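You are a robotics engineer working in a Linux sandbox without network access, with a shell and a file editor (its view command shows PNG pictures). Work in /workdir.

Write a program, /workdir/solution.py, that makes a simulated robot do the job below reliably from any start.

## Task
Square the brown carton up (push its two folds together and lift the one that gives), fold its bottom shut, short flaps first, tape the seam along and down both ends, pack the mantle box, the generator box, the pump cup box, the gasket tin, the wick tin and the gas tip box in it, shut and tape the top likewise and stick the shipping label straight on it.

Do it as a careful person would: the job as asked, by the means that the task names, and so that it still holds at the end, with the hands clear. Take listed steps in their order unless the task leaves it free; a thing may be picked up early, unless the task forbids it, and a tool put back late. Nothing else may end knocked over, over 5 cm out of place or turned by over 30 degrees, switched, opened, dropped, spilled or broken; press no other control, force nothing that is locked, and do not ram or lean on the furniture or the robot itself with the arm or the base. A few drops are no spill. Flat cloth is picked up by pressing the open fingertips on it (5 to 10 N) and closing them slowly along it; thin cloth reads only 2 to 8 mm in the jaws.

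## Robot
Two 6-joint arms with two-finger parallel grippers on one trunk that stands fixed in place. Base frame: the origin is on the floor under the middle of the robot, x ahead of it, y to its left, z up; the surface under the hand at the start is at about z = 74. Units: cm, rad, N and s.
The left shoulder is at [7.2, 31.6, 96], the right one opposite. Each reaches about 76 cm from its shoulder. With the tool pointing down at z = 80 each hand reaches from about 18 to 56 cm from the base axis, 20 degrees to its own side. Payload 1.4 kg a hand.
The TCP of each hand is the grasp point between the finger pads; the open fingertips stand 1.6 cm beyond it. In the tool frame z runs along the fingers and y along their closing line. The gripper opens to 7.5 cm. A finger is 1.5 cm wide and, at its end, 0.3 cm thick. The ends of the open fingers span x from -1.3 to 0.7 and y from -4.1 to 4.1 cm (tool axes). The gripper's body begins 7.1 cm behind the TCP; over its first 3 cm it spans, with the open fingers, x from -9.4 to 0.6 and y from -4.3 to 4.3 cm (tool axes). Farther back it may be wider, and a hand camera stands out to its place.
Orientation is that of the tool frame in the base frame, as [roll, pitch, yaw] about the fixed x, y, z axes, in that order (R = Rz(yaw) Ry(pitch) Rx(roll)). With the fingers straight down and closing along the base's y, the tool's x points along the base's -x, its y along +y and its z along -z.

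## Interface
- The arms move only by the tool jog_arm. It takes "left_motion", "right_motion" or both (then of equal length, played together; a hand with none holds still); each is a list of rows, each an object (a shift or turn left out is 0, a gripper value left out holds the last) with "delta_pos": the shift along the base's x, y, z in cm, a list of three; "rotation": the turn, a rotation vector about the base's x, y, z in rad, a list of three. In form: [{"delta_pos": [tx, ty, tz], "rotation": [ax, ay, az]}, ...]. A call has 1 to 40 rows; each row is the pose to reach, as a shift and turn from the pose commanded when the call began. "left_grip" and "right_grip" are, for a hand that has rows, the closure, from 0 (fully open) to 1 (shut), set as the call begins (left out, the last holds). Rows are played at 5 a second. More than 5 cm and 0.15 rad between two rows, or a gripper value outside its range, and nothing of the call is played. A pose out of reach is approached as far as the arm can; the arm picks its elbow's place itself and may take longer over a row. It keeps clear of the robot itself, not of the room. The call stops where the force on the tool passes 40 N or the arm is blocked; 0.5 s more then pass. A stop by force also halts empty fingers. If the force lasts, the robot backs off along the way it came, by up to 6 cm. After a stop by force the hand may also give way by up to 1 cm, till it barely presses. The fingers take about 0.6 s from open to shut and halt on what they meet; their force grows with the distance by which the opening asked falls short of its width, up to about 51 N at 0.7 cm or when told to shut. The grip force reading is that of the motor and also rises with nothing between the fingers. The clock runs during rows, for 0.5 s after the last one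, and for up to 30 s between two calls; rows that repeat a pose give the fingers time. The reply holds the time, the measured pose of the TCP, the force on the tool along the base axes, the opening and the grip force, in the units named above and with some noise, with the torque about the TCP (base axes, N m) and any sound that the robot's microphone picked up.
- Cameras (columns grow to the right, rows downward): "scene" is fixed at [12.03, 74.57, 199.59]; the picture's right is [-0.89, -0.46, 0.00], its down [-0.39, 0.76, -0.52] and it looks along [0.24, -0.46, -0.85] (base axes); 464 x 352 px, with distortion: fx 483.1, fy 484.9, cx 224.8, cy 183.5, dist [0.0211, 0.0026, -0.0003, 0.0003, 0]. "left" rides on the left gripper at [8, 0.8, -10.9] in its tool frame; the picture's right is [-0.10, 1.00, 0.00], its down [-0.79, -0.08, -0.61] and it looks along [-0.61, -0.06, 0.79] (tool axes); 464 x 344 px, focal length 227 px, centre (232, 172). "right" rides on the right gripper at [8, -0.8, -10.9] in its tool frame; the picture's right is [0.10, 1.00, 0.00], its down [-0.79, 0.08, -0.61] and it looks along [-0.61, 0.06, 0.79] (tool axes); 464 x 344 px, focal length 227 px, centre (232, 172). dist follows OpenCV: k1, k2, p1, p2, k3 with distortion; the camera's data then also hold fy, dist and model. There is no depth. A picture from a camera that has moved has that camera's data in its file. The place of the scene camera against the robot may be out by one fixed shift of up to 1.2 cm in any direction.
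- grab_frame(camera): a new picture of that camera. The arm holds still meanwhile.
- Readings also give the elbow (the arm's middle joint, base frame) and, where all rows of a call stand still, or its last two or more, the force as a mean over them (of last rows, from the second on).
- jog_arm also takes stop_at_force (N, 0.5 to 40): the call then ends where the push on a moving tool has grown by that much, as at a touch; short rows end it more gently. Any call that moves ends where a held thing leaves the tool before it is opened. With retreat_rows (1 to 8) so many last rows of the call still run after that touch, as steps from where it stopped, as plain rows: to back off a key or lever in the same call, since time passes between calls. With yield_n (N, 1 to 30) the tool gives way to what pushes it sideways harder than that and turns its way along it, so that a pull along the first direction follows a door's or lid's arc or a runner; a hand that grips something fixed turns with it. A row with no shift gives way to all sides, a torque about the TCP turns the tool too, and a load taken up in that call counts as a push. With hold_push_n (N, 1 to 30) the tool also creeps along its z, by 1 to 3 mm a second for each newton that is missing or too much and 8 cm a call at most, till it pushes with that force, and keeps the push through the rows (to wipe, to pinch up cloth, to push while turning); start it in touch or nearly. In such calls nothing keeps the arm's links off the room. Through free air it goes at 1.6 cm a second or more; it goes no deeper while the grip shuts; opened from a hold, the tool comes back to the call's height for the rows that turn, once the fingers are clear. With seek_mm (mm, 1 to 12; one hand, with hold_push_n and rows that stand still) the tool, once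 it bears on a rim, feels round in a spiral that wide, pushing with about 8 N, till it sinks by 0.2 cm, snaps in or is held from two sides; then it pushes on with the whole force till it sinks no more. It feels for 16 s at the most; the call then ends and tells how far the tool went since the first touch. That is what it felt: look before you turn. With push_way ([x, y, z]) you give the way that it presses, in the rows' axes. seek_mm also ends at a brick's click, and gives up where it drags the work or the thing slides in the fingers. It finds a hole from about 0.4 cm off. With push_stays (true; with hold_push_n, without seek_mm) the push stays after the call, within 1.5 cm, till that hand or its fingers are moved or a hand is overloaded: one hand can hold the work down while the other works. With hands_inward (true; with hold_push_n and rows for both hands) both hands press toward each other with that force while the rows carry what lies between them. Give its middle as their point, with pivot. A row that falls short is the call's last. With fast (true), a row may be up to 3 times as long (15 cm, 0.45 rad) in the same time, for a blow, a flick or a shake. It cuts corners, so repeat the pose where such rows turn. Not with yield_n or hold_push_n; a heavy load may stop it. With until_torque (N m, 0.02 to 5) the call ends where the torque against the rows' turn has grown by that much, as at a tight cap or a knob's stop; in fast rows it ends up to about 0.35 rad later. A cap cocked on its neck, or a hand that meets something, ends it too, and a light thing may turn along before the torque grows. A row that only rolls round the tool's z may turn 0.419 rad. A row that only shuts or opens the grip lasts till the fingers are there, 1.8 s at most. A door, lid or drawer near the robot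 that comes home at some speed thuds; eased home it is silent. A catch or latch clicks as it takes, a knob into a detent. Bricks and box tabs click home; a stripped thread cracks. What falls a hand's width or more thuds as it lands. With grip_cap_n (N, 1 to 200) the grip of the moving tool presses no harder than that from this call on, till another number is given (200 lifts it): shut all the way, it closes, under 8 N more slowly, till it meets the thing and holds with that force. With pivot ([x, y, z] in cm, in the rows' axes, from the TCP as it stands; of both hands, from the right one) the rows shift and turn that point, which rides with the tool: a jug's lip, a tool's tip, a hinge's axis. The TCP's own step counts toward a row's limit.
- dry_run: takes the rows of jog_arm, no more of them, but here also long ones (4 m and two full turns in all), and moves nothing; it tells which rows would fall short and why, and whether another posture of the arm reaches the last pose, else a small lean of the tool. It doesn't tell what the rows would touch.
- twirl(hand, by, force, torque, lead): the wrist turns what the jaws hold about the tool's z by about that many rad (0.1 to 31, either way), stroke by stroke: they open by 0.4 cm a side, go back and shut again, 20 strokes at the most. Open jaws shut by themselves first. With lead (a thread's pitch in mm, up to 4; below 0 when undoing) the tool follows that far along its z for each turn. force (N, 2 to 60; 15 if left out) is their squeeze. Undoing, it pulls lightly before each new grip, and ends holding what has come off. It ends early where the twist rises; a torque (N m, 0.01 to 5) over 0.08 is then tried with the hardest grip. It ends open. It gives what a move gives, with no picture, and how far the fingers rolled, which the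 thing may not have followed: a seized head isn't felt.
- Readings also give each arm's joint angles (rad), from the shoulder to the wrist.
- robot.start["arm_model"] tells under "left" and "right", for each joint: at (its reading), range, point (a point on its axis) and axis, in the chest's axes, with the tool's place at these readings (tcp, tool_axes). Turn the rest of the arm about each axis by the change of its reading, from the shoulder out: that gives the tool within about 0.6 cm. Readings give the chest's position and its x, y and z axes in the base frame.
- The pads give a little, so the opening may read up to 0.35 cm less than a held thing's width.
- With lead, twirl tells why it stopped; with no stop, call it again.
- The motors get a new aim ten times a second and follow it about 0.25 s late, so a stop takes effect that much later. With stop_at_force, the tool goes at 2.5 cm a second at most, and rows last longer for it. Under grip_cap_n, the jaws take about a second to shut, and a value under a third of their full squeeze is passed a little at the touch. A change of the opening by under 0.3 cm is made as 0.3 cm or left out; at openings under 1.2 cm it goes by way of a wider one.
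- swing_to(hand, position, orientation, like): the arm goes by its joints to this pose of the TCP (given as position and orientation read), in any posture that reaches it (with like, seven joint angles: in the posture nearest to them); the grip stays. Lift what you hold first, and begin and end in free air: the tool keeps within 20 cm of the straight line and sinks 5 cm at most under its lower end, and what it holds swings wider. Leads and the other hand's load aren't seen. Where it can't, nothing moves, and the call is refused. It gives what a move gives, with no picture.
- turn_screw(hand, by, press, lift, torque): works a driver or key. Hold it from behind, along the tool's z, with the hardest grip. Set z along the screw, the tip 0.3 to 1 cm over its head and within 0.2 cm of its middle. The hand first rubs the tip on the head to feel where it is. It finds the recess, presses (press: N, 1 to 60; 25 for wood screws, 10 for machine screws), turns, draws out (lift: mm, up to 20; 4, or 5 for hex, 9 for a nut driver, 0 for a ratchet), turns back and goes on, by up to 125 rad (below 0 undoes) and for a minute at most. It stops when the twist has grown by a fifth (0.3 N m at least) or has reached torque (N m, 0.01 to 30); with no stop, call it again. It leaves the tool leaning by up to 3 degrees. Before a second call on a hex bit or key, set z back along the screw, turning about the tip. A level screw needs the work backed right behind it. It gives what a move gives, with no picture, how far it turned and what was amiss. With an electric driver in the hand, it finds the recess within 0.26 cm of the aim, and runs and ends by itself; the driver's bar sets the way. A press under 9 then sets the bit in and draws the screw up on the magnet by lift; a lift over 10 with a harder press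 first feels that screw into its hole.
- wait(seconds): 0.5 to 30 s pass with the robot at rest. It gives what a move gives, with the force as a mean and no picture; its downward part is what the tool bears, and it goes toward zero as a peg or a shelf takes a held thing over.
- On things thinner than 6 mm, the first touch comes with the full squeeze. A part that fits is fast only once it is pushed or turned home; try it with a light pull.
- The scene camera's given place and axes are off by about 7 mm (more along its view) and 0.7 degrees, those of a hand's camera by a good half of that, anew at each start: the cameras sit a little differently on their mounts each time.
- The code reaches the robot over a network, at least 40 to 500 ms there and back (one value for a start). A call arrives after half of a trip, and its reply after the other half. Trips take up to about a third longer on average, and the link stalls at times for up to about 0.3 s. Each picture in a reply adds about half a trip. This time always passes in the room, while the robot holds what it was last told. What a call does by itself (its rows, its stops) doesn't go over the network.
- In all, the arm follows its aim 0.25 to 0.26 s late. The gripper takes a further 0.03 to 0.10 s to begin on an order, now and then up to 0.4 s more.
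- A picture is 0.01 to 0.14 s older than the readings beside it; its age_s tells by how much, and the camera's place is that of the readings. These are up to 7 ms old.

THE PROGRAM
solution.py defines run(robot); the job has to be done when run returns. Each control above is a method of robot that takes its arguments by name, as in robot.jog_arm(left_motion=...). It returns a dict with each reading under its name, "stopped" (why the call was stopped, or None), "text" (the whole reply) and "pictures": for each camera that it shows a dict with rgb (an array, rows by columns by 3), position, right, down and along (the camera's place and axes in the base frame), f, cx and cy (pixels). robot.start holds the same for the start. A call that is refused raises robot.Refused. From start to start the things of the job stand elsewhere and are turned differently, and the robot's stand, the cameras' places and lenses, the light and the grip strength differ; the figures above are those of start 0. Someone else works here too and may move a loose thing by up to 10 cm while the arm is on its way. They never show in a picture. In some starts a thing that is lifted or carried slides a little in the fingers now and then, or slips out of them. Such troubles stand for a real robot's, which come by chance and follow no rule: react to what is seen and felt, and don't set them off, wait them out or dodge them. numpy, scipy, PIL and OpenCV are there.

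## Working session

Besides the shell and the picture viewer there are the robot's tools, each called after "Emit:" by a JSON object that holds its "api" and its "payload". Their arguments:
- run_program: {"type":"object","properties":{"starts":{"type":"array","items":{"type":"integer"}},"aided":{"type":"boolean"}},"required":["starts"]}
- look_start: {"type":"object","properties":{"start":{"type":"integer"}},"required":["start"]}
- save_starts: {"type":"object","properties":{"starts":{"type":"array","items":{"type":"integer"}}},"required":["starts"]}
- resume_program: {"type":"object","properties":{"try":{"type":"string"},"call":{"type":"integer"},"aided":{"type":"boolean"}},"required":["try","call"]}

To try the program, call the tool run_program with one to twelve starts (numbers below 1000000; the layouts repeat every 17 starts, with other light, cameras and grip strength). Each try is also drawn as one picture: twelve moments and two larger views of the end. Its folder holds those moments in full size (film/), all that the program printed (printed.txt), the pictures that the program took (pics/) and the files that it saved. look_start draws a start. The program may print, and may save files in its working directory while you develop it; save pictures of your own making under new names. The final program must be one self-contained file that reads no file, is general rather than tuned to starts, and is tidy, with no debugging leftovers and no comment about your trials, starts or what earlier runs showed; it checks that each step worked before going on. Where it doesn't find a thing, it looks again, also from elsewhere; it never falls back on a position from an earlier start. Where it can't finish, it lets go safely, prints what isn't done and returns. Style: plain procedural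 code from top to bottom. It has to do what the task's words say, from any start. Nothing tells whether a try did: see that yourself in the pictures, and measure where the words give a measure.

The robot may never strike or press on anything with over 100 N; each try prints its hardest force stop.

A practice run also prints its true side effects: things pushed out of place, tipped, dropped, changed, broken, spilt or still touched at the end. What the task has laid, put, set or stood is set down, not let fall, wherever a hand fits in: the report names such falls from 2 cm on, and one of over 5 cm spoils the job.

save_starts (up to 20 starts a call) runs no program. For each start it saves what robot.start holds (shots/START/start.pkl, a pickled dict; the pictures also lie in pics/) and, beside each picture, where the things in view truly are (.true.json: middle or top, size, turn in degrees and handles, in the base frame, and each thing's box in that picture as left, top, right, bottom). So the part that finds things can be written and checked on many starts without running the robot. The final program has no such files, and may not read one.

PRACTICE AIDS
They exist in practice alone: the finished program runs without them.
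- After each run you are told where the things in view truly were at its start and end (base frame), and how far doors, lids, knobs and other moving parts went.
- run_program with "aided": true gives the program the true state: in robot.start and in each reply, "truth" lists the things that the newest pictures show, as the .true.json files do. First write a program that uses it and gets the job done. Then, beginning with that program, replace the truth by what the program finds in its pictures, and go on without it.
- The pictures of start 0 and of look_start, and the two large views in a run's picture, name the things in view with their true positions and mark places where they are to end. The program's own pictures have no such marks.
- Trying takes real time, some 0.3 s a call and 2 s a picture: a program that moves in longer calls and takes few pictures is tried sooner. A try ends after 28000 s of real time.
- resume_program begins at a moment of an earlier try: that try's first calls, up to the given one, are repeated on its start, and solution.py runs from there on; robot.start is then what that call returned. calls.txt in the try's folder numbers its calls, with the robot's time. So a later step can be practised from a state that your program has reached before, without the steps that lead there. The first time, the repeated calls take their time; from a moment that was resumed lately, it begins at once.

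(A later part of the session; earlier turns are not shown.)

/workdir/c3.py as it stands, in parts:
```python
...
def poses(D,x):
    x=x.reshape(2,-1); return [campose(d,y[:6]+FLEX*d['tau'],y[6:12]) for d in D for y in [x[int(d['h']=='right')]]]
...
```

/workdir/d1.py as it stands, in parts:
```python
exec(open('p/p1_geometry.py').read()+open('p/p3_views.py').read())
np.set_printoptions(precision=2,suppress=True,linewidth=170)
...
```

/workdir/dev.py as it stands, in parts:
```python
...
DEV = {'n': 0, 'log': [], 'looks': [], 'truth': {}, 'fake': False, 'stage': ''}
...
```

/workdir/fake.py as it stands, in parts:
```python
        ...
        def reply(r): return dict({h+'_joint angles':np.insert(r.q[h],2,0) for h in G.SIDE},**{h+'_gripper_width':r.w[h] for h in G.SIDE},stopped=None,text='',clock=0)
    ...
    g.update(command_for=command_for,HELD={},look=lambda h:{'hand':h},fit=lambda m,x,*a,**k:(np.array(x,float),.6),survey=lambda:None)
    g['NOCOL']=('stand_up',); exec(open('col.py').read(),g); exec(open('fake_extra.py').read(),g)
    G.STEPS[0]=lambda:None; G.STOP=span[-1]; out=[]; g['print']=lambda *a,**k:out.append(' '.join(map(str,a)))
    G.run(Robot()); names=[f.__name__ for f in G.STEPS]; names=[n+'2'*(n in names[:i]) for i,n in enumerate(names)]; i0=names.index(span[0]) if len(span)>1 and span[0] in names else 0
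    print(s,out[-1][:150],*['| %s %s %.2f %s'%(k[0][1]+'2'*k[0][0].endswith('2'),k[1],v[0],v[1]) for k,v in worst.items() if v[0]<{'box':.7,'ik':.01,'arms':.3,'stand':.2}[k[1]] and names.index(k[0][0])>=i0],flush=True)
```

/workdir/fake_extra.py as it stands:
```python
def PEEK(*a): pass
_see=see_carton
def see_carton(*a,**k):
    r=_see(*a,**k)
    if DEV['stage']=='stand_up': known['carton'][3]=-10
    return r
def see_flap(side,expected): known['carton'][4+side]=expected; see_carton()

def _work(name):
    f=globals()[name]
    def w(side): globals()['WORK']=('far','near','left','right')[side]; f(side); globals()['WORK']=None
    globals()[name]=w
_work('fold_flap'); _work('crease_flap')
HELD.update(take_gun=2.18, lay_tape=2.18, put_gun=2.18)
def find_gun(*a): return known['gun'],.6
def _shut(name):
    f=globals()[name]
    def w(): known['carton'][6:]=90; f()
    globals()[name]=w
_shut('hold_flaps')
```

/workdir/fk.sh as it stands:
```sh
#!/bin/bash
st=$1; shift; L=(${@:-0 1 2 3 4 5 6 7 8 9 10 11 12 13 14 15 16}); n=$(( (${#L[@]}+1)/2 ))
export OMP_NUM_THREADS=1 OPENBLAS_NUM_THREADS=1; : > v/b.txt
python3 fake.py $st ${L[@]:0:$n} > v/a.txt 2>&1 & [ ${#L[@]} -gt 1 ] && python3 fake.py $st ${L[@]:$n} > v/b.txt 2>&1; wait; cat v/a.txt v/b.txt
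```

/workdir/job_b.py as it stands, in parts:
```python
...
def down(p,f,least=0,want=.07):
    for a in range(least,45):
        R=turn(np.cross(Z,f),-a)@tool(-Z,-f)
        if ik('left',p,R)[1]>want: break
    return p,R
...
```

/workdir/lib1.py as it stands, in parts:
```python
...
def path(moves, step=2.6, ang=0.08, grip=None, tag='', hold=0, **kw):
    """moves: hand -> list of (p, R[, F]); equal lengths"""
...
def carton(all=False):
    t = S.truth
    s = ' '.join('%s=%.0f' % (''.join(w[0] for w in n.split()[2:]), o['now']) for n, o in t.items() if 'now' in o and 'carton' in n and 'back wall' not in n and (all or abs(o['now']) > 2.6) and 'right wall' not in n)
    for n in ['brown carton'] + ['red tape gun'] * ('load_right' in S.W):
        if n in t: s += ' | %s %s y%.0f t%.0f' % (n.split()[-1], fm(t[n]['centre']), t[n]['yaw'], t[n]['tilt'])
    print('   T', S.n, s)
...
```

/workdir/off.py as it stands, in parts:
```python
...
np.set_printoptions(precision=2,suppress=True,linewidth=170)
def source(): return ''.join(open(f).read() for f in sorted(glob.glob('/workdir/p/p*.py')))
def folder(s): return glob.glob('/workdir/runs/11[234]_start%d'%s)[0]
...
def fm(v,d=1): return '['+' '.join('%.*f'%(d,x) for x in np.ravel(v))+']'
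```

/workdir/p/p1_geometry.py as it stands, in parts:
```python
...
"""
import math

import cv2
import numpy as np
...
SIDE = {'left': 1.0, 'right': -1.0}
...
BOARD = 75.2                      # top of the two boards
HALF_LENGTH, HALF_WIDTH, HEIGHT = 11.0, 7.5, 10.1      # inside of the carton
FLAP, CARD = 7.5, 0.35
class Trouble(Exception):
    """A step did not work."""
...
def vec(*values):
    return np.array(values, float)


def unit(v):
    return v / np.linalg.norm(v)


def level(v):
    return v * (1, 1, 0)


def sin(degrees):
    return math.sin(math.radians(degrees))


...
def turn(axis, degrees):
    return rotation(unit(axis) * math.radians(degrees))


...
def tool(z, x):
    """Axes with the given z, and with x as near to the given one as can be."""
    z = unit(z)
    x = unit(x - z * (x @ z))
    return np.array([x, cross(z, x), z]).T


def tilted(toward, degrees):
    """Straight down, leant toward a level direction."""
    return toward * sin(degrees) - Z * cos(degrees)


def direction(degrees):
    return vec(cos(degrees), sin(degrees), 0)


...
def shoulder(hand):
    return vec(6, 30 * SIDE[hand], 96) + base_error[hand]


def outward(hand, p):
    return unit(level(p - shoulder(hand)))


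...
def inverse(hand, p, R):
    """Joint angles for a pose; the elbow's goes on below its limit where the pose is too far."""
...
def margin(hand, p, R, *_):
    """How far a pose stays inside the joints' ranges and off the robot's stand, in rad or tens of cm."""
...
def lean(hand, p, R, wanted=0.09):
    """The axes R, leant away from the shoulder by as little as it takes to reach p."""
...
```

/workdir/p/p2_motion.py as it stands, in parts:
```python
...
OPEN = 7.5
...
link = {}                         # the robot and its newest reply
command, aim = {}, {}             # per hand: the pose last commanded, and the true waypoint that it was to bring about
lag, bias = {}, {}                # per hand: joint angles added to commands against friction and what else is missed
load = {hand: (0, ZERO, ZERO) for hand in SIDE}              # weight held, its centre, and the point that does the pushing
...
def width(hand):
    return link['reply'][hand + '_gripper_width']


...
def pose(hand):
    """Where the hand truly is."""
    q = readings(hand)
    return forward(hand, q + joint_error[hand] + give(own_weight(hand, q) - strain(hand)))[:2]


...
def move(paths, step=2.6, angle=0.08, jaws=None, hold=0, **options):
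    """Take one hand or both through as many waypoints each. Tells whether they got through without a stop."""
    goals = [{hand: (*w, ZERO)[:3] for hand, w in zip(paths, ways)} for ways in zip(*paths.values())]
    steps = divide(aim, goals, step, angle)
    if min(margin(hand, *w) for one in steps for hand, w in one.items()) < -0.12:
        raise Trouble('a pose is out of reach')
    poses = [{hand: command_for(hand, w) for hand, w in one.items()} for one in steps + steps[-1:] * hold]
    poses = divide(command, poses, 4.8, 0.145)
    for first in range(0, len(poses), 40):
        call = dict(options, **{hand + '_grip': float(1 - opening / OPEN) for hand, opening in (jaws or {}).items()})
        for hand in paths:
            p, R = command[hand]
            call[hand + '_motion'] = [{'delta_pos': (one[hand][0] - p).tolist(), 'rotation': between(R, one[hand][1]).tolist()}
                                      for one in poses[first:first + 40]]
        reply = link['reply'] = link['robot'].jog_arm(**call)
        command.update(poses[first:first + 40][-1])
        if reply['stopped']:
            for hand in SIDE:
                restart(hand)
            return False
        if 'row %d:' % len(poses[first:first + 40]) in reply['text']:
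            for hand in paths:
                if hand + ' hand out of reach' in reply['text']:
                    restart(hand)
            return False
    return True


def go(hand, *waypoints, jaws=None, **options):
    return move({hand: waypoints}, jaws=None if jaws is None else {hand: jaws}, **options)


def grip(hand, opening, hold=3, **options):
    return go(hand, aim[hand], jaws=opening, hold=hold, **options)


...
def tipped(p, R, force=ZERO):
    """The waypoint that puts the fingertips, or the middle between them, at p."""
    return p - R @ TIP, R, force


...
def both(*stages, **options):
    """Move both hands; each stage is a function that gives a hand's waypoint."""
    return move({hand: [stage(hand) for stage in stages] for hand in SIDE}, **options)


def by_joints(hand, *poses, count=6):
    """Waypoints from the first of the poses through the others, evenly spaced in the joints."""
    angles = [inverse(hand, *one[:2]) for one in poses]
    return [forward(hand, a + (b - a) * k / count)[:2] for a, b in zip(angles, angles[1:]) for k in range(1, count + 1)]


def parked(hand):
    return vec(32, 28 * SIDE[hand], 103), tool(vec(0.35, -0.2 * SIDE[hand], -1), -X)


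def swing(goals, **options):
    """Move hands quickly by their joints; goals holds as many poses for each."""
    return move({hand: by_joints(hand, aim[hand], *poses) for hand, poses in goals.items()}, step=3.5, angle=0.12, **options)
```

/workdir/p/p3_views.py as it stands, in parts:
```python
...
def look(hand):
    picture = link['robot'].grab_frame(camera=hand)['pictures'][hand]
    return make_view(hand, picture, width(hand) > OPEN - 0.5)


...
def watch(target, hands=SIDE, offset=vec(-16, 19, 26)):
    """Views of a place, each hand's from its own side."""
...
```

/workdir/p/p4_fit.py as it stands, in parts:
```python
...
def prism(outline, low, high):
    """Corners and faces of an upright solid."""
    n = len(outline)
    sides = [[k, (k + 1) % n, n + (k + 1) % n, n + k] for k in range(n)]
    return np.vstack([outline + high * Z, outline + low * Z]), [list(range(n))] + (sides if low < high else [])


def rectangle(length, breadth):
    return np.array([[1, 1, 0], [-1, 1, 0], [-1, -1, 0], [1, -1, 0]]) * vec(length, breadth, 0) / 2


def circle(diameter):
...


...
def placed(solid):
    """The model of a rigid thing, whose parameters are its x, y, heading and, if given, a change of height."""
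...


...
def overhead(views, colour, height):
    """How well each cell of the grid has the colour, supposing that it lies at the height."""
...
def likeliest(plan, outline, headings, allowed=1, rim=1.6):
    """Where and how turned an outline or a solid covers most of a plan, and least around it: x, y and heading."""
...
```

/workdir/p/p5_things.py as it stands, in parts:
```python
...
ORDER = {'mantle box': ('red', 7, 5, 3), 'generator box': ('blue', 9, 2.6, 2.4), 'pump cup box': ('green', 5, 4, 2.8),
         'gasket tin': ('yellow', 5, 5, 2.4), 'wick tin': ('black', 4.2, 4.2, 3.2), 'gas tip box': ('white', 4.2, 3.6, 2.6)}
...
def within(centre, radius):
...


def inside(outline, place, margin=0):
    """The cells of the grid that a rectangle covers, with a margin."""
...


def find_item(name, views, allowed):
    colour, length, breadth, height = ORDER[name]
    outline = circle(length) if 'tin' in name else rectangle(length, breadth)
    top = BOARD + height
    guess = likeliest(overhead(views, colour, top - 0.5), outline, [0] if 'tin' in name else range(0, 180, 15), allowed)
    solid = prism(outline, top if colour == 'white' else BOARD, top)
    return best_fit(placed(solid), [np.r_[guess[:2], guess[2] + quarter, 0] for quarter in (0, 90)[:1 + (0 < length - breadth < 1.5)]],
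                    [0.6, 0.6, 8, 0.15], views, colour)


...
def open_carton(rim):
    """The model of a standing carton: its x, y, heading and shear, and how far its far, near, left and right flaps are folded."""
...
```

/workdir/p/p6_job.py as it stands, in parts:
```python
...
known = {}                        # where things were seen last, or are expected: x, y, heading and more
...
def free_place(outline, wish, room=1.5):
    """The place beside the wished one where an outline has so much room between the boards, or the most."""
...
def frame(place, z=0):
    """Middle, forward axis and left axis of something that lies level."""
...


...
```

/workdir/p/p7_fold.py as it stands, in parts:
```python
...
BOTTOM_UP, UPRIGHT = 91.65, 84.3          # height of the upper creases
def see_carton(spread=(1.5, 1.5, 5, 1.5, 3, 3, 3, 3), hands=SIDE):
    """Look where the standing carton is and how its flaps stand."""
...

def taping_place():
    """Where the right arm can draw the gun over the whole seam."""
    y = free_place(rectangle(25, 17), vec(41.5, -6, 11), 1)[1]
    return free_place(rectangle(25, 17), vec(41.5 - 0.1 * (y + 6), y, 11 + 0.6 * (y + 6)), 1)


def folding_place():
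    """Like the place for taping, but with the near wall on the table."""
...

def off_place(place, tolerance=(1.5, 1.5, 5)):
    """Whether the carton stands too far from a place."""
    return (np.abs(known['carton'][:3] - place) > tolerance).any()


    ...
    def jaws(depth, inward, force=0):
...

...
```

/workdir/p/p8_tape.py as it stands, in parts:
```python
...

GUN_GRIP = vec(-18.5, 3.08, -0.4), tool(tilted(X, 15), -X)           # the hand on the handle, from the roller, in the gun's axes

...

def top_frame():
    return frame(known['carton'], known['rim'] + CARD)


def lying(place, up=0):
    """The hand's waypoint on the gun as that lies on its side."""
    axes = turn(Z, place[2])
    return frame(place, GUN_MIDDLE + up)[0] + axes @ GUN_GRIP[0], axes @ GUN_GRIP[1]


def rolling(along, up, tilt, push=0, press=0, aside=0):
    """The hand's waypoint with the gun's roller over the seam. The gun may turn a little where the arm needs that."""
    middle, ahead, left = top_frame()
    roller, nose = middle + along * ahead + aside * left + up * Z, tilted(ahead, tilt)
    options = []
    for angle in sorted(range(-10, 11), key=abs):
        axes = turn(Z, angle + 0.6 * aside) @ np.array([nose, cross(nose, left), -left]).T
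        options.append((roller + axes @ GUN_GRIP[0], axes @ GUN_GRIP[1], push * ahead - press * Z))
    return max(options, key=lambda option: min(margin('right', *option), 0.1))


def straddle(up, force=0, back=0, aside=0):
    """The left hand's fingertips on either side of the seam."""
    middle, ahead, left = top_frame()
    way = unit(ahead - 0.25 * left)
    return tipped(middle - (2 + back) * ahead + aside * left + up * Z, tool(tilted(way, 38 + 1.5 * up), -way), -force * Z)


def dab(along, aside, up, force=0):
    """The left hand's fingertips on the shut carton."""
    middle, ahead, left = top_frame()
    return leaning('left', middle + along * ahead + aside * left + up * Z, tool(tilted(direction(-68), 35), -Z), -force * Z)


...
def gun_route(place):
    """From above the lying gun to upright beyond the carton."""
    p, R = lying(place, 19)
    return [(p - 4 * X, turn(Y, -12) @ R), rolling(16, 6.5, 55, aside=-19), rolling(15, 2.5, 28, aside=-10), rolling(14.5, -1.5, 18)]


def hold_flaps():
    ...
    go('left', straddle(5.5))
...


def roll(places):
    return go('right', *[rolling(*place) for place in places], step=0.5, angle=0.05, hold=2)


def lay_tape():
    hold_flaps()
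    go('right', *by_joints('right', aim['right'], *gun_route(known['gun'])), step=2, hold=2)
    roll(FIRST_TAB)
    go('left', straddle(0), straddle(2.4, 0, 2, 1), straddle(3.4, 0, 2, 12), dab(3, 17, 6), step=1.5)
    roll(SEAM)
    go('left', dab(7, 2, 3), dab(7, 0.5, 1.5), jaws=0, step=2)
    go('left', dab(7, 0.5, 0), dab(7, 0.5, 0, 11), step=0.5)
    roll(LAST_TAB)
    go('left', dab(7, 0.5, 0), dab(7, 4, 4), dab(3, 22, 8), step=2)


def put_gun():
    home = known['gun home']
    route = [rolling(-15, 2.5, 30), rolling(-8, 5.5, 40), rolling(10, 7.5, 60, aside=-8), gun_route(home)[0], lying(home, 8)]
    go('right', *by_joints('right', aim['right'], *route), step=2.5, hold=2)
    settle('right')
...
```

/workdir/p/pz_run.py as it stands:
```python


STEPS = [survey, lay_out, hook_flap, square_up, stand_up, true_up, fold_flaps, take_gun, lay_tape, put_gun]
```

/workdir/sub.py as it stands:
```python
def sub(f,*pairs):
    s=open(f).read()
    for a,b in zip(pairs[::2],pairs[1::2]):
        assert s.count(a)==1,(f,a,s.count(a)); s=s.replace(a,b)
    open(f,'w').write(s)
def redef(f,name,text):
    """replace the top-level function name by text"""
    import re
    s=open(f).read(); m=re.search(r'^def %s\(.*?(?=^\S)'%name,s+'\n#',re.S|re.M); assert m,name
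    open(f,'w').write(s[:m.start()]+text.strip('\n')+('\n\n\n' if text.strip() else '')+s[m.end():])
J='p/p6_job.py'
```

```bash
cd /workdir && python3 - <<'E'
from sub import *
F='p/p8_tape.py'
s=open(F).read()
a=s.index('GUN_GRIP ='); b=s.index('def top_frame')
s=s[:a]+'''GUN_GRIP = vec(-19.3, 3.08, -0.4), tool(tilted(X, 15), -X)           # the hand on the handle, from the roller, in the gun's axes
GUN_SAG = 0.8                     # by so much the upright gun hangs lower than it was gripped

# Places of the roller: along the seam, above the top, the handle's tilt, and the force forward and down.
FAR_WALL = [(14.2, -5.4, 5, 0, 0), (12.7, -5.4, 5, 0, 0), (12.7, -5.4, 4, -6, 0)]
FIRST_TAB = [(12.7, -3.5, 7, -6, 0), (12.7, -1.3, 14, -6, 0), (12.7, -0.5, 15, -3, 0), (11.8, 1.2, 15, -1.5, 0), (9, 1.4, 15, 0, 0),
             (9, 1.1, 15, 0, 9)]
SEAM = [(3, 1.1, 28, -1, 9), (-2.5, 1.1, 44, -1, 9)]
LAST_TAB = [(-11, 1.1, 48, -1, 7), (-11.3, 1.1, 50, 0, 0), (-13.4, 0, 52, 0, 0), (-14, -2.6, 52, 0, 0), (-12.55, -2.9, 52, 0, 0),
            (-12.55, -2.9, 52, 6, 0), (-12.55, -5.8, 52, 6, 0), (-12.55, -5.8, 28, 6, 0), (-12.55, -5.8, 28, 0, 0), (-17, -6, 22, 0, 0)]


'''+s[b:]
open(F,'w').write(s)
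sub(F,"axes @ GUN_GRIP[0], axes @ GUN_GRIP[1]\n","axes @ (GUN_GRIP[0] + GUN_SAG * X), axes @ GUN_GRIP[1]\n",
"    for angle in sorted(range(-10, 11), key=abs):\n","    for angle in sorted(np.linspace(np.interp(along, (-8, 8), (0, -7)), np.interp(along, (0, 11), (10, 1)), 15), key=abs):\n",
"min(margin('right', *option), 0.1))","min(margin('right', *option), 0.06))",
"tool(tilted(direction(-68), 35), -Z)","tool(tilted(direction(-80), 35), -Z)",
"middle - (2 + back) * ahead","middle - (0.5 + back) * ahead",
"rolling(14.5, -1.5, 18)]","rolling(15, -1.5, 16)]")
redef(F,'roll','''
def roll(places):
    """Lead the roller through the places; gives what was heard on the way."""
    heard.clear()
    if not go('right', *[rolling(*place) for place in places], step=0.5, angle=0.05, hold=2):
        raise Trouble('the tape gun was stopped')
    return set(heard)


def roller():
    """Where the roller is along the seam."""
    (p, R), (middle, ahead, _) = pose('right'), top_frame()
    return (p + R @ load['right'][2] - middle) @ ahead
''')
redef(F,'lay_tape','''
def lay_tape():
    hold_flaps()
    go('right', *by_joints('right', aim['right'], *gun_route(known['gun'])), step=2, hold=2)
    roll(FAR_WALL)
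    known['carton'][:2] += np.clip(roller() - 13, -1.2, 1.2) * top_frame()[1][:2]
    if 'rip' not in roll(FIRST_TAB):
        raise Trouble('the tape does not take hold')
    go('left', straddle(0), straddle(2.4, 0, 2, 1), straddle(3.4, 0, 2, 12), dab(3, 17, 6), step=1.5)
    roll(SEAM)
    go('left', dab(7.5, 2, 3), dab(7.5, 0.5, 1.5), jaws=0, step=2)
    go('left', dab(7.5, 0.5, 0), dab(7.5, 0.5, 0, 11), step=0.5)
    if 'snap' not in roll(LAST_TAB):
        raise Trouble('the tape is not cut')
    go('left', dab(7.5, 0.5, 0), dab(7.5, 4, 4), dab(3, 22, 8), step=2)
''')
sub('p/p2_motion.py',"        command.update(poses[first:first + 40][-1])\n","        command.update(poses[first:first + 40][-1])\n        heard.extend(re.findall(r'\\w+', reply['text'].partition('heard:')[2].partition('\\n')[0]))\n",
"command, aim = {}, {} ","heard = []                        # sounds that the robot has reported\ncommand, aim = {}, {} ")
sub('p/p1_geometry.py',"import math\n","import math\nimport re\n")
F='p/p7_fold.py'
redef(F,'taping_place','''
def taping_place():
    """Where the right arm can draw the gun over the whole seam, even after the long flaps' folding has pushed the carton on a little."""
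    aside, top = free_place(rectangle(25, 17), vec(40, -6, 11), 1)[1] + 6, known['rim'] == UPRIGHT
    ahead = 0.7 * top + 0.2 * max(0, known['table edge'] - 31) - 0.15 * aside
    return free_place(rectangle(25, 17), vec(39.8 + ahead, aside - 6, 10.5 + 2 * top + 0.6 * aside), 1)
''')
sub(F,"tolerance=(1.5, 1.5, 5)","tolerance=(1.1, 1.5, 3.5)")
E
cat > p/p9_pack.py <<'E'


# ---------------------------------------------------------------- turning the carton over and packing it

# Per item: where the hand lets go in the carton (along, to the left, height, pitch) and how far beyond the item's middle it grips.
# The ends stay low, because the short flaps swing down into the carton when they are creased.
SLOTS = {'mantle box': (-0.4, 2.9, 78.2, 0, 1.9), 'generator box': (-0.4, -2.9, 78.2, 0, 2.6), 'pump cup box': (4.5, 2.9, 78.3, 24, 0),
         'gasket tin': (4.6, -2.9, 78.3, 24, 0), 'wick tin': (-0.4, 2.9, 80.8, 0, 0), 'gas tip box': (-0.4, -2.9, 80.2, 0, 0)}
HAND_CORNERS = np.array([[9, 0, -10.9], [-9.4, 4.3, -7.1], [-9.4, -4.3, -7.1], [0.6, 4.3, -7.1], [0.6, -4.3, -7.1], [-4.4, 0, -14]])


def packing_place():
    """Where the left hand can stand upright inside the carton."""
    y = free_place(rectangle(25, 17), vec(42, 4, 0), 2)[1]
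    return free_place(rectangle(25, 17), vec(max(42 + 0.5 * (y - 4), known['table edge'] + 6.5), y, 0), 2)


def tip_over():
    """Clamp the long walls near their near end, lift that end and lead it on till the carton stands on its far end."""
    see_carton()
    middle, ahead, _ = frame(known['carton'], 87.4)
    start, y = middle - 6.5 * ahead, free_place(rectangle(20, 17), vec(47, 0, 0))[1]

    def clamp(x, z, spin, part, gap=0, force=0):
        def waypoint(hand):
            out = direction((1 - part) * known['carton'][2] + 90 * SIDE[hand])
            R = tool(0.24 * X - SIDE[hand] * Y - 0.165 * Z - 0.5 * (out - SIDE[hand] * Y), turn(Y, spin) @ X)
            return tipped(vec(x, start[1] + part * (y - start[1]), z) + (7.95 + gap) * out, R, -force * out)
        return waypoint

    swing({hand: [clamp(start[0], 94, 30, 0, 6)(hand)] for hand in SIDE}, jaws=dict.fromkeys(SIDE, 0), grip_cap_n=200)
    both(clamp(start[0], 87.4, 20, 0, 2.5), step=2)
    both(clamp(start[0], 87.4, 20, 0), clamp(start[0], 87.4, 20, 0, 0, 5), step=0.6, hold=2)
    way = ((start[0] + 1.5, 92, 40, 0.2), (38.5, 97, 75, 0.7), (42, 97, 105, 1), (47, 95, 110, 1), (51, 91.4, 112, 1))
    both(*[clamp(*place, 0, 5) for place in way], step=0.7, angle=0.05, hold=2)
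    both(clamp(51, 91.4, 112, 1), clamp(51, 91.4, 112, 1, 3), clamp(49, 98, 100, 1, 8), step=1)
    known['on end'] = vec(50.3, y, 0)


def see_on_end():
    corners, faces = open_carton(UPRIGHT)(np.zeros(8))
    model = placed(((corners - 79.2 * Z) @ turn(Y, -90).T + 85.3 * Z, faces + [[4, 5, 6, 7]]))
    views = []
    for offset in (vec(-22, 22, 22), vec(-24, 14, 28)):
        views += watch(frame(known['on end'], 88)[0] - 4 * X, SIDE, offset)
        place, score = best_fit(model, [known['on end'] + x * X for x in (-3, 0, 3)], [2, 1.5, 5], views, 'tan', 20)
        if score > 0.16:
            known['on end'] = place
            return
    raise Trouble('the carton did not come to stand on its end')


def turn_up():
    """Take the carton by its left top flap, let it swing under the hand and set it down."""
    def held(p, pitch):
        return p, tool(tilted(X, pitch), -tilted(X, pitch - 90))

    see_on_end()
    middle, ahead, left = frame(known['on end'], 85.4)
    p, R = middle - 10.4 * ahead + 7.7 * left, tool(tilted(ahead, 82), -Z)
    swing({'left': [(p - 5.5 * ahead + 9 * Z + left, turn(left, 18) @ R)], 'right': [parked('right')]}, jaws={'left': 4.2})
    go('left', (p - 4.8 * ahead + 0.7 * Z, R), (p, R), step=1, hold=2)
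    grip('left', 0, hold=5)
    if width('left') < 0.12:
        raise Trouble('the top flap cannot be gripped')
    known['carton'], known['rim'] = np.r_[packing_place(), np.zeros(5)], UPRIGHT
    end = frame(known['carton'], 89.7)[0] + 7.7 * Y
    go('left', (p + 3 * Z, R), held(vec(39, (p[1] + end[1]) / 2, 92), 55), held(vec(40.5, end[1] - 1, 94), 25),
       (end + 2.5 * Z, lean('left', *held(end + 2.5 * Z, 0), 0.04)), step=1, angle=0.05)
    go('left', (end - 0.4 * Z, lean('left', *held(end, -3), 0.04)), step=0.5, hold=2)
    grip('left', 3)
    go('left', held(end + 7 * Z, 15))
    see_carton((2, 2, 5, 1, 4, 4, 4, 5))


def clear_of_carton(p, R):
    middle, ahead, left = frame(known['carton'])
    local = np.abs((p + HAND_CORNERS @ R.T - middle) @ np.array([ahead, left, Z]).T)
    return (local > (HALF_LENGTH + 2, HALF_WIDTH + 2.2, UPRIGHT + FLAP + 2)).any(1).all()


def grasp(name):
    """How to take an item: the pose, and the width that comes between the jaws."""
    _, length, breadth, _ = ORDER[name]
    wished, beyond = SLOTS[name][3:]
    turns = range(0, 360, 15 if 'tin' in name else 90 if length < 5.5 else 180)
    options = [(abs(pitch - wished) * (0.3 + length / 9) + 1.5 * abs(side) + 1.2 * abs(skew) + 4 * (quarter % 180 > 0) * (length > breadth),
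                quarter, pitch, side, skew)
               for quarter in turns for pitch in range(-12, 49, 4) for side in range(-18, 19, 6) for skew in (0, -8, 8)]
    for _, quarter, pitch, side, skew in sorted(options):
        along, across = direction(known[name][2] + quarter + skew), breadth if quarter % 180 == 0 else length
        R = turn(along, side) @ tool(tilted(along, pitch), -along)
        p = frame(known[name], BOARD + 1 + abs(sin(side)) * across / 3)[0] + beyond * along - 1.6 * R[2, 2] * Z + 0.3 * R[:, 0]
        if all(margin('left', q, R) > 0.07 and clear_of_carton(q, R) for q in (p, p - 4 * R[:, 2])):
            return p, R, across
    raise Trouble('the %s is out of reach' % name)


def over(p, R, height):
    """A reachable pose of the left hand that lies so far back from p."""
    p = p - height * unit(R[:, 2] - Z) - 0.3 * max(0, height - 4) * outward('left', p) * (np.linalg.norm(level(p - shoulder('left'))) > 42)
    return p, lean('left', p, R, 0.07)


def see_item(name):
    """Look for an item all over the left half of the table."""
    views = []
    for target in (known[name], known['order board'], packing_place() + 16 * Y):
        views += watch(frame(target, BOARD)[0], ['left'], vec(-12, -3, 30))
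        place, score = find_item(name, views, within(known[name], 14 + 16 * (len(views) - 1)) & ~inside(rectangle(25, 18), known['carton']))
        if score > 0.2:
            known[name] = place
            return
    raise Trouble('the %s is not to be seen' % name)


def take_item(name):
    for _ in range(5):
        p, R, across = grasp(name)
        swing({'left': [over(p, R, 17), over(p, R, 11)], 'right': [parked('right')] * 2}, jaws={'left': OPEN}, hold=3)
        place, score = fit_item(name, [look('left')], known[name])
        if score < 0.2:
            see_item(name)
            continue
        moved, known[name] = np.linalg.norm(place[:2] - known[name][:2]), place
        if moved > 1.5:
            continue
        p, R, across = grasp(name)
        go('left', over(p, R, 4), jaws=min(OPEN, across + 2.6), step=2, grip_cap_n=200)
        go('left', (p, R), step=0.8, hold=2)
        grip('left', 0, hold=8, grip_cap_n=14)
        if abs(width('left') - across) < 0.7 and go('left', over(p, R, 4), over(p, R, 12), step=1.5):
            return
        go('left', aim['left'], over(p, R, 11), jaws=OPEN, grip_cap_n=200, step=1)
    raise Trouble('the %s cannot be picked up' % name)


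def stow(name):
    """Lower the held item through the middle of the opening, where the hand fits, and let go of it in its slot."""
    middle, ahead, left = frame(known['carton'])
    along, aside, height, pitch, _ = SLOTS[name]
    entry = 0.2 + 0.163 * pitch

    def at(x, y, z):
        p = middle + x * ahead + y * left + z * Z
        options = [(p, tool(tilted(ahead, angle), -ahead)) for angle in range(pitch, 45)]
        return max(options, key=lambda option: min(margin('left', *option), 0.06))

    way = [at(entry, 0, z) for z in (98, 94, 90, 86, 82.8)] + [at(entry, aside, 82.5), at((entry + along) / 2, aside, 81)]
    if not (go('left', *by_joints('left', aim['left'], at(-2, 17, 99)), way[0], step=2.2, angle=0.1)
            and go('left', *way[1:], at(along, aside, height), step=0.8, angle=0.05, hold=2)):
        return False
    grip('left', min(OPEN, width('left') + 1.4), grip_cap_n=200)
    go('left', *way[::-1], step=1.3, angle=0.07)
    return True


def pack():
    for name in ORDER:
        take_item(name)
        stow(name)
        see_carton((1, 1, 3, 0.5, 3, 3, 3, 3))
E
python3 - <<'E'
import sys; sys.path.insert(0,'/workdir')
import os; os.chdir('/workdir')
from sub import *
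redef('p/p5_things.py','find_item','''
def fit_item(name, views, guess):
    colour, length, breadth, height = ORDER[name]
    solid = prism(circle(length) if 'tin' in name else rectangle(length, breadth), BOARD + height * (colour == 'white'), BOARD + height)
    starts = [np.r_[guess[:2], guess[2] + quarter, 0] for quarter in (0, 90)[:1 + (0 < length - breadth < 1.5)]]
    return best_fit(placed(solid), starts, [0.6, 0.6, 8, 0.15], views, colour)


def find_item(name, views, allowed):
    colour, length, breadth, height = ORDER[name]
    outline, headings = (circle(length), [0]) if 'tin' in name else (rectangle(length, breadth), range(0, 180, 15))
    return fit_item(name, views, likeliest(overhead(views, colour, BOARD + height - 0.5), outline, headings, allowed))
''')
open('p/pz_run.py','w').write('\n\nSTEPS = [survey, lay_out, hook_flap, square_up, stand_up, true_up, fold_flaps, take_gun, lay_tape, put_gun, tip_over, turn_up, pack,\n         fold_flaps, take_gun, lay_tape, put_gun]\n')
open('fake_extra.py','a').write('''
NOCOL=('stand_up','tip_over','turn_up')
def best_fit(m,starts,*a,**k): return np.array(starts[len(starts)//2 if len(starts)>2 else 0],float),.6
_g=grasp
def grasp(n):
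    r=_g(n); HELD['pack']=r[2]; p,R,_=r
    if GR and DEV.get('gn')!=n: DEV['gn']=n; GR.append('%s %.0f/%.0f'%(n[:4],np.degrees(np.arcsin(R[2,0]))*-1,np.degrees(np.arcsin(R[2,1]))))
    return r
GR=['']
_r=roll
def roll(p): _r(p); return {'rip','snap'}
def roller(): return 13
_ff=fold_flaps
def fold_flaps():
    _ff(); known['carton'][0]+=1.4
STEPS[:]=[fold_flaps if f is _ff else f for f in STEPS]
''')
sub('fake.py',"print(s,out[-1][:150],","print(s,out[-1][:150],*(g['GR'] if 'pack' in sys.argv[1] else []),")
E
time ./fk.sh fold_flaps:pack
```

```text
0 FAILED tip_over 121 Trouble('a pose is out of reach') move:302 < swing:374 < tip_over:1354 
1 FAILED tip_over 115 Trouble('a pose is out of reach') move:302 < swing:374 < tip_over:1354 
2 FAILED tip_over 121 Trouble('a pose is out of reach') move:302 < swing:374 < tip_over:1354  | fold_flap arms -0.35 [54 -5 90][35 -7 94]
3 FAILED tip_over 121 Trouble('a pose is out of reach') move:302 < swing:374 < tip_over:1354 
4 FAILED tip_over 121 Trouble('a pose is out of reach') move:302 < swing:374 < tip_over:1354  | fold_flap arms -0.57 [52 -6 90][34 -9 94]
5 FAILED tip_over 121 Trouble('a pose is out of reach') move:302 < swing:374 < tip_over:1354 
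6 FAILED tip_over 121 Trouble('a pose is out of reach') move:302 < swing:374 < tip_over:1354 
7 FAILED tip_over 121 Trouble('a pose is out of reach') move:302 < swing:374 < tip_over:1354 
8 FAILED tip_over 121 Trouble('a pose is out of reach') move:302 < swing:374 < tip_over:1354 
9 FAILED tip_over 121 Trouble('a pose is out of reach') move:302 < swing:374 < tip_over:1354 
10 FAILED tip_over 120 Trouble('a pose is out of reach') move:302 < swing:374 < tip_over:1354 
11 FAILED tip_over 121 Trouble('a pose is out of reach') move:302 < swing:374 < tip_over:1354 
12 FAILED tip_over 121 Trouble('a pose is out of reach') move:302 < swing:374 < tip_over:1354 
13 FAILED tip_over 121 Trouble('a pose is out of reach') move:302 < swing:374 < tip_over:1354 
14 FAILED tip_over 121 Trouble('a pose is out of reach') move:302 < swing:374 < tip_over:1354 
15 FAILED tip_over 122 Trouble('a pose is out of reach') move:302 < swing:374 < tip_over:1354 
16 FAILED tip_over 121 Trouble('a pose is out of reach') move:302 < swing:374 < tip_over:1354  | fold_flap arms 0.21 [39 1 93][38 -11 97]
real	0m50.606s
user	1m34.992s
sys	0m0.099s
```

```bash
cd /workdir && cat > t.py <<'E'
from off import *
exec(source()); g=globals()
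for C in ((41.2,-6,10.5),(40.5,0,14),(42,-9,9)):
    middle, ahead, _ = frame(C, 87.4); start=middle-6.5*ahead; y=0
    def clamp(x, z, spin, part, gap=0, force=0):
        def waypoint(hand):
            out = direction((1 - part) * C[2] + 90 * SIDE[hand])
            R = tool(0.24 * X - SIDE[hand] * Y - 0.165 * Z - 0.5 * (out - SIDE[hand] * Y), turn(Y, spin) @ X)
            return tipped(vec(x, start[1] + part * (y - start[1]), z) + (7.95 + gap) * out, R, -force * out)
        return waypoint
    for a in ((start[0],94,30,0,6),(start[0],87.4,20,0,2.5),(start[0],87.4,20,0),(start[0] + 1.5, 92, 40, 0.2), (38.5, 97, 75, 0.7), (42, 97, 105, 1), (51, 91.4, 112, 1),(49, 98, 100, 1, 8)):
        print(fm(a),*[fm(inverse(h,*clamp(*a)(h)[:2]),2)+' %.2f'%margin(h,*clamp(*a)(h)) for h in SIDE])
E
python3 t.py
```

```text
[34.8 94.0 30.0 0.0 6.0] [0.43 -0.11 2.97 -1.05 0.76 -1.23] 0.02 [-0.30 0.39 2.12 1.38 0.22 2.89] -0.83
[34.8 87.4 20.0 0.0 2.5] [0.57 0.58 2.91 -1.73 0.90 -1.38] -0.19 [-0.18 0.41 2.41 0.51 0.17 -3.00] -0.94
[34.8 87.4 20.0 0.0] [0.65 0.58 2.84 -1.66 0.98 -1.36] -0.13 [-0.08 0.31 2.62 -0.17 0.18 -2.42] -0.36
[36.3 92.0 40.0 0.2] [0.53 0.18 2.79 -1.18 0.84 -1.03] 0.07 [-0.01 0.09 2.60 -0.29 0.22 -1.70] 0.11
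[38.5 97.0 75.0 0.7] [0.28 -0.02 2.54 -0.65 0.57 -0.51] 0.13 [0.11 -0.01 2.47 -0.42 0.36 -0.71] 0.15
[42.0 97.0 105.0 1.0] [0.15 0.17 2.29 -0.49 0.42 -0.12] 0.19 [0.15 0.17 2.29 -0.49 0.42 -0.12] 0.19
[51.0 91.4 112.0 1.0] [0.11 0.60 1.92 -0.52 0.38 -0.04] 0.28 [0.11 0.60 1.92 -0.52 0.38 -0.04] 0.28
[49.0 98.0 100.0 1.0 8.0] [-0.07 0.37 1.87 0.11 0.23 -0.60] 0.19 [-0.07 0.37 1.87 0.11 0.23 -0.60] 0.19
[34.2 94.0 30.0 0.0 6.0] [0.17 -0.35 3.06 -0.84 0.55 -1.33] -0.01 [-0.08 0.11 2.39 0.42 0.17 -2.41] -0.35
[34.2 87.4 20.0 0.0 2.5] [0.37 0.64 3.06 -1.90 0.73 -1.43] -0.36 [0.05 0.36 2.69 -0.69 0.23 -2.01] 0.05
[34.2 87.4 20.0 0.0] [0.48 0.62 3.00 -1.84 0.84 -1.40] -0.30 [0.15 0.41 2.75 -1.03 0.31 -1.78] 0.08
[35.7 92.0 40.0 0.2] [0.38 0.07 2.91 -1.17 0.73 -1.06] 0.04 [0.16 0.13 2.66 -0.72 0.34 -1.37] 0.10
[38.5 97.0 75.0 0.7] [0.23 -0.05 2.56 -0.62 0.52 -0.54] 0.12 [0.17 0.01 2.46 -0.48 0.40 -0.65] 0.15
[42.0 97.0 105.0 1.0] [0.15 0.17 2.29 -0.49 0.42 -0.12] 0.19 [0.15 0.17 2.29 -0.49 0.42 -0.12] 0.19
[51.0 91.4 112.0 1.0] [0.11 0.60 1.92 -0.52 0.38 -0.04] 0.28 [0.11 0.60 1.92 -0.52 0.38 -0.04] 0.28
[49.0 98.0 100.0 1.0 8.0] [-0.07 0.37 1.87 0.11 0.23 -0.60] 0.19 [-0.07 0.37 1.87 0.11 0.23 -0.60] 0.19
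[35.6 94.0 30.0 0.0 6.0] [0.52 -0.00 2.88 -1.09 0.84 -1.21] 0.04 [-0.40 0.48 2.03 1.59 0.28 2.67] -0.61
[35.6 87.4 20.0 0.0 2.5] [0.64 0.58 2.81 -1.63 0.96 -1.37] -0.09 [-0.29 0.56 2.23 1.00 0.20 2.81] -0.75
[35.6 87.4 20.0 0.0] [0.71 0.58 2.74 -1.57 1.03 -1.35] -0.03 [-0.19 0.41 2.41 0.52 0.17 -3.02] -0.96
[37.1 92.0 40.0 0.2] [0.58 0.23 2.71 -1.16 0.88 -1.02] 0.09 [-0.10 0.12 2.48 0.10 0.18 -2.02] 0.04
[38.5 97.0 75.0 0.7] [0.31 -0.00 2.53 -0.67 0.59 -0.50] 0.13 [0.08 -0.02 2.47 -0.37 0.34 -0.74] 0.15
[42.0 97.0 105.0 1.0] [0.15 0.17 2.29 -0.49 0.42 -0.12] 0.19 [0.15 0.17 2.29 -0.49 0.42 -0.12] 0.19
[51.0 91.4 112.0 1.0] [0.11 0.60 1.92 -0.52 0.38 -0.04] 0.28 [0.11 0.60 1.92 -0.52 0.38 -0.04] 0.28
[49.0 98.0 100.0 1.0 8.0] [-0.07 0.37 1.87 0.11 0.23 -0.60] 0.19 [-0.07 0.37 1.87 0.11 0.23 -0.60] 0.19
```

```bash
cd /workdir && cat > t.py <<'E'
from off import *
exec(source()); g=globals()
CS=((41.2,-6,10.5),(40.5,0,14),(42,-9,9),(43,-6,13),(41,-3,15),(40,-6,8))
for hand in SIDE:
  res=[]
  for toe in (0,.08,.16,.24,.32,.4,.5,.6):
    for dn in (0,.05,.1,.165):
      for spin in (0,10,20,30,45):
        ms=[]
        for C in CS:
            middle, ahead, _ = frame(C, 87.4); start=middle-6.5*ahead; out=direction(C[2]+90*SIDE[hand]); m=9
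            for z,gap in ((92,5),(87.4,2.5),(87.4,0)):
                R=tool(toe*X-SIDE[hand]*Y-dn*Z,turn(Y,spin)@X); m=min(m,margin(hand,*tipped(level(start)+z*Z+(7.95+gap)*out,R)))
            ms.append(m)
        res.append((min(ms),toe,dn,spin,ms))
  for r in sorted(res)[::-1][:14]: print(hand,'%.2f'%r[0],r[1:4],fm(r[4],2))
E
python3 t.py
```

```text
left 0.07 (0, 0.165, 45) [0.09 0.07 0.10 0.10 0.07 0.08]
left 0.06 (0, 0.1, 45) [0.07 0.06 0.09 0.09 0.06 0.07]
left 0.05 (0.08, 0.165, 45) [0.07 0.05 0.08 0.08 0.06 0.06]
left 0.04 (0.08, 0.165, 30) [0.06 0.04 0.08 0.07 0.05 0.05]
left 0.04 (0.08, 0.165, 20) [0.05 0.04 0.07 0.07 0.04 0.05]
left 0.03 (0.16, 0.165, 45) [0.05 0.03 0.07 0.07 0.04 0.05]
left 0.03 (0.16, 0.165, 30) [0.04 0.03 0.06 0.06 0.03 0.03]
left 0.02 (0.24, 0.165, 45) [0.04 0.02 0.06 0.05 0.02 0.03]
left -0.01 (0.08, 0.1, 45) [0.02 0.04 0.05 0.07 0.01 -0.01]
left -0.03 (0.16, 0.165, 20) [0.01 0.02 0.05 0.05 -0.01 -0.03]
left -0.07 (0.32, 0.165, 45) [-0.02 -0.06 0.04 0.03 -0.07 -0.06]
left -0.07 (0.24, 0.165, 30) [-0.03 -0.06 0.02 0.02 -0.07 -0.07]
left -0.08 (0, 0.1, 30) [0.05 -0.08 0.08 0.08 0.06 0.02]
left -0.08 (0.16, 0.165, 10) [-0.05 -0.04 0.00 0.02 -0.07 -0.08]
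right -0.05 (0.4, 0.165, 45) [0.04 0.04 -0.05 0.06 0.04 0.02]
right -0.07 (0.5, 0.165, 45) [0.02 -0.07 0.03 0.05 -0.01 -0.02]
right -0.18 (0.5, 0.165, 30) [-0.07 -0.18 0.03 0.04 -0.12 -0.17]
right -0.19 (0.6, 0.165, 45) [-0.10 -0.16 0.02 0.00 -0.12 -0.19]
right -0.19 (0.4, 0.1, 45) [-0.05 -0.19 -0.02 0.04 -0.12 -0.13]
right -0.27 (0.5, 0.165, 20) [-0.15 -0.26 -0.03 -0.03 -0.20 -0.27]
right -0.32 (0.5, 0.1, 45) [-0.22 -0.29 -0.07 -0.11 -0.24 -0.32]
right -0.32 (0.4, 0.1, 30) [-0.16 -0.29 -0.32 -0.05 -0.22 -0.26]
right -0.35 (0.6, 0.165, 30) [-0.23 -0.27 -0.09 -0.11 -0.24 -0.35]
right -0.36 (0.5, 0.165, 10) [-0.23 -0.33 -0.25 -0.10 -0.27 -0.36]
right -0.37 (0.4, 0.165, 30) [0.03 -0.06 -0.37 0.05 0.04 0.01]
right -0.40 (0.4, 0.05, 45) [-0.31 -0.37 -0.15 -0.20 -0.33 -0.40]
right -0.44 (0.08, 0, 20) [-0.37 -0.43 -0.41 -0.44 -0.41 -0.32]
right -0.44 (0, 0, 0) [-0.37 -0.44 -0.41 -0.44 -0.37 -0.31]
```

```bash
cd /workdir && cat > t.py <<'E'
from off import *
exec(source()); g=globals()
CS=((41.2,-6,10.5),(40.5,0,14),(42,-9,9),(43,-6,13),(41,-3,15),(40,-6,8))
for z0 in (87.4,89):
 for hand in SIDE:
  res=[]
  for toe in (0,.08,.16,.24,.32,.4,.5,.6):
    for dn in (.1,.165):
      for spin in (30,45,60,75,90):
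        ms=[]
        for C in CS:
            middle, ahead, _ = frame(C, 87.4); start=middle-6.5*ahead; out=direction(C[2]+90*SIDE[hand]); m=9
            for z,gap in ((92,4),(z0,2),(z0,0)):
                R=tool(toe*X-SIDE[hand]*Y-dn*Z,turn(Y,spin)@X); m=min(m,margin(hand,*tipped(level(start)+z*Z+(7.95+gap)*out,R)))
            ms.append(m)
        res.append((min(ms),toe,dn,spin,ms))
  for r in sorted(res)[::-1][:5]: print(z0,hand,'%.2f'%r[0],r[1:4],fm(r[4],2))
for hand in SIDE:
  for y in (-3,0):
    for spin in (112,130,150,165):
        print(hand,y,spin,fm([margin(hand,*tipped(vec(x,y+(7.95+gap)*SIDE[hand],z),tool(.24*X-SIDE[hand]*Y-.165*Z,turn(Y,spin)@X))) for x,z,gap in ((42,97,0),(47,95,0),(51,91.4,0),(51,91.4,3),(49,98,8))],2))
E
python3 t.py
```

```text
87.4 left 0.11 (0, 0.165, 90) [0.12 0.11 0.14 0.13 0.11 0.11]
87.4 left 0.09 (0, 0.165, 75) [0.11 0.09 0.13 0.12 0.09 0.10]
87.4 left 0.09 (0, 0.1, 90) [0.11 0.09 0.13 0.12 0.10 0.10]
87.4 left 0.08 (0, 0.165, 60) [0.10 0.08 0.11 0.11 0.08 0.09]
87.4 left 0.08 (0, 0.1, 75) [0.10 0.08 0.12 0.11 0.09 0.09]
87.4 right 0.07 (0.24, 0.165, 90) [0.11 0.09 0.07 0.13 0.10 0.09]
87.4 right 0.07 (0.32, 0.165, 90) [0.08 0.08 0.11 0.11 0.08 0.07]
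87.4 right 0.06 (0.32, 0.1, 90) [0.08 0.07 0.06 0.10 0.08 0.06]
87.4 right 0.06 (0.32, 0.165, 75) [0.07 0.07 0.10 0.10 0.07 0.06]
87.4 right 0.05 (0.4, 0.165, 90) [0.07 0.07 0.08 0.09 0.07 0.05]
89 left 0.11 (0, 0.165, 90) [0.12 0.11 0.14 0.14 0.11 0.11]
89 left 0.10 (0, 0.165, 75) [0.11 0.10 0.13 0.12 0.10 0.10]
89 left 0.10 (0, 0.1, 90) [0.11 0.10 0.13 0.12 0.10 0.10]
89 left 0.09 (0, 0.165, 60) [0.10 0.09 0.11 0.11 0.09 0.09]
89 left 0.09 (0.08, 0.165, 90) [0.10 0.09 0.12 0.12 0.09 0.10]
89 right 0.07 (0.24, 0.165, 90) [0.11 0.09 0.07 0.13 0.10 0.10]
89 right 0.07 (0.32, 0.165, 90) [0.09 0.08 0.11 0.11 0.09 0.07]
89 right 0.06 (0.32, 0.1, 90) [0.08 0.07 0.06 0.10 0.08 0.06]
89 right 0.06 (0.32, 0.165, 75) [0.08 0.07 0.10 0.10 0.08 0.06]
89 right 0.05 (0.4, 0.165, 90) [0.07 0.07 0.09 0.09 0.07 0.05]
left -3 112 [0.20 0.24 0.28 0.28 0.25]
left -3 130 [0.20 0.25 0.30 0.29 0.24]
left -3 150 [0.21 0.26 0.31 0.30 0.23]
left -3 165 [0.21 0.26 0.31 0.31 0.23]
left 0 112 [0.19 0.24 0.28 0.28 0.19]
left 0 130 [0.20 0.25 0.29 0.28 0.18]
left 0 150 [0.21 0.26 0.30 0.27 0.18]
left 0 165 [0.21 0.26 0.31 0.26 0.18]
right -3 112 [0.20 0.25 0.28 0.23 0.14]
right -3 130 [0.21 0.26 0.28 0.22 0.14]
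right -3 150 [0.21 0.26 0.27 0.21 0.14]
right -3 165 [0.21 0.27 0.26 0.21 0.14]
right 0 112 [0.19 0.24 0.28 0.28 0.19]
right 0 130 [0.20 0.25 0.29 0.28 0.18]
right 0 150 [0.21 0.26 0.30 0.27 0.18]
right 0 165 [0.21 0.26 0.31 0.26 0.18]
```

```bash
cd /workdir && python3 - <<'E'
from sub import *
redef('p/p9_pack.py','tip_over','''
def tip_over():
    """Clamp the long walls near their near end, lift that end and lead it on till the carton stands on its far end."""
    see_carton()
    middle, ahead, _ = frame(known['carton'])
    start, y = middle - 6.5 * ahead, free_place(rectangle(20, 17), vec(47, 0, 0))[1]

    def clamp(x, z, spin, part, gap=0, force=0):
        def waypoint(hand):
            out = direction((1 - part) * known['carton'][2] + 90 * SIDE[hand])
            toe = 0.24 + (1 - part) * (-0.19 if hand == 'left' else 0.06)
            R = tool(toe * X - SIDE[hand] * Y - 0.165 * Z, turn(Y, 70 + spin) @ X)
            return tipped(vec(x, start[1] + part * (y - start[1]), z) + (7.95 + gap) * out, R, -force * out)
        return waypoint

    swing({hand: [clamp(start[0] + 3, 97, 0, 0, 5)(hand)] for hand in SIDE}, jaws=dict.fromkeys(SIDE, 0), grip_cap_n=200)
    both(clamp(start[0], 88.8, 0, 0, 2), step=2)
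    both(clamp(start[0], 88.8, 0, 0), clamp(start[0], 88.8, 0, 0, 0, 5), step=0.6, hold=2)
    way = ((start[0] + 1.5, 93, 20, 0.2), (38.5, 97.7, 55, 0.7), (43, 97, 80, 1), (48, 95.2, 88, 1), (52.8, 91.6, 90, 1))
    both(*[clamp(*place, 0, 5) for place in way], step=0.7, angle=0.05, hold=2)
    both(clamp(*way[-1]), clamp(*way[-1], 3), clamp(48, 99, 70, 1, 7), step=1)
    known['on end'] = vec(50.6, y, 0)
''')
E
time ./fk.sh tip_over:pack
```

```text
0 FAILED turn_up 131 Trouble('a pose is out of reach') move:302 < go:327 < turn_up:1392 
1 FAILED turn_up 125 Trouble('a pose is out of reach') move:302 < go:327 < turn_up:1392 
2 FAILED turn_up 131 Trouble('a pose is out of reach') move:302 < go:327 < turn_up:1392 
3 FAILED turn_up 131 Trouble('a pose is out of reach') move:302 < go:327 < turn_up:1392  | tip_over arms -0.71 [51 8 92][53 -8 92]
4 FAILED turn_up 131 Trouble('a pose is out of reach') move:302 < go:327 < turn_up:1392  | tip_over arms 0.03 [51 8 92][52 -8 92]
5 FAILED turn_up 131 Trouble('a pose is out of reach') move:302 < go:327 < turn_up:1392  | tip_over arms 0.09 [52 8 92][52 -8 93]
6 FAILED turn_up 131 Trouble('a pose is out of reach') move:302 < go:327 < turn_up:1392 
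7 FAILED turn_up 131 Trouble('a pose is out of reach') move:302 < go:327 < turn_up:1392  | tip_over arms 0.03 [51 8 92][52 -8 92]
8 FAILED turn_up 131 Trouble('a pose is out of reach') move:302 < go:327 < turn_up:1392 
9 FAILED turn_up 131 Trouble('a pose is out of reach') move:302 < go:327 < turn_up:1392 
10 FAILED turn_up 130 Trouble('a pose is out of reach') move:302 < go:327 < turn_up:1392 
11 FAILED turn_up 131 Trouble('a pose is out of reach') move:302 < go:327 < turn_up:1392 
12 FAILED turn_up 131 Trouble('a pose is out of reach') move:302 < go:327 < turn_up:1392 
13 FAILED turn_up 131 Trouble('a pose is out of reach') move:302 < go:327 < turn_up:1392  | tip_over arms 0.22 [52 8 92][52 -8 93]
14 FAILED turn_up 131 Trouble('a pose is out of reach') move:302 < go:327 < turn_up:1392 
15 FAILED turn_up 132 Trouble('a pose is out of reach') move:302 < go:327 < turn_up:1392  | tip_over arms 0.26 [52 8 92][53 -8 93]
16 FAILED turn_up 131 Trouble('a pose is out of reach') move:302 < go:327 < turn_up:1392  | tip_over arms 0.21 [52 8 93][52 -8 94]
real	0m53.629s
user	1m39.389s
sys	0m0.141s
```

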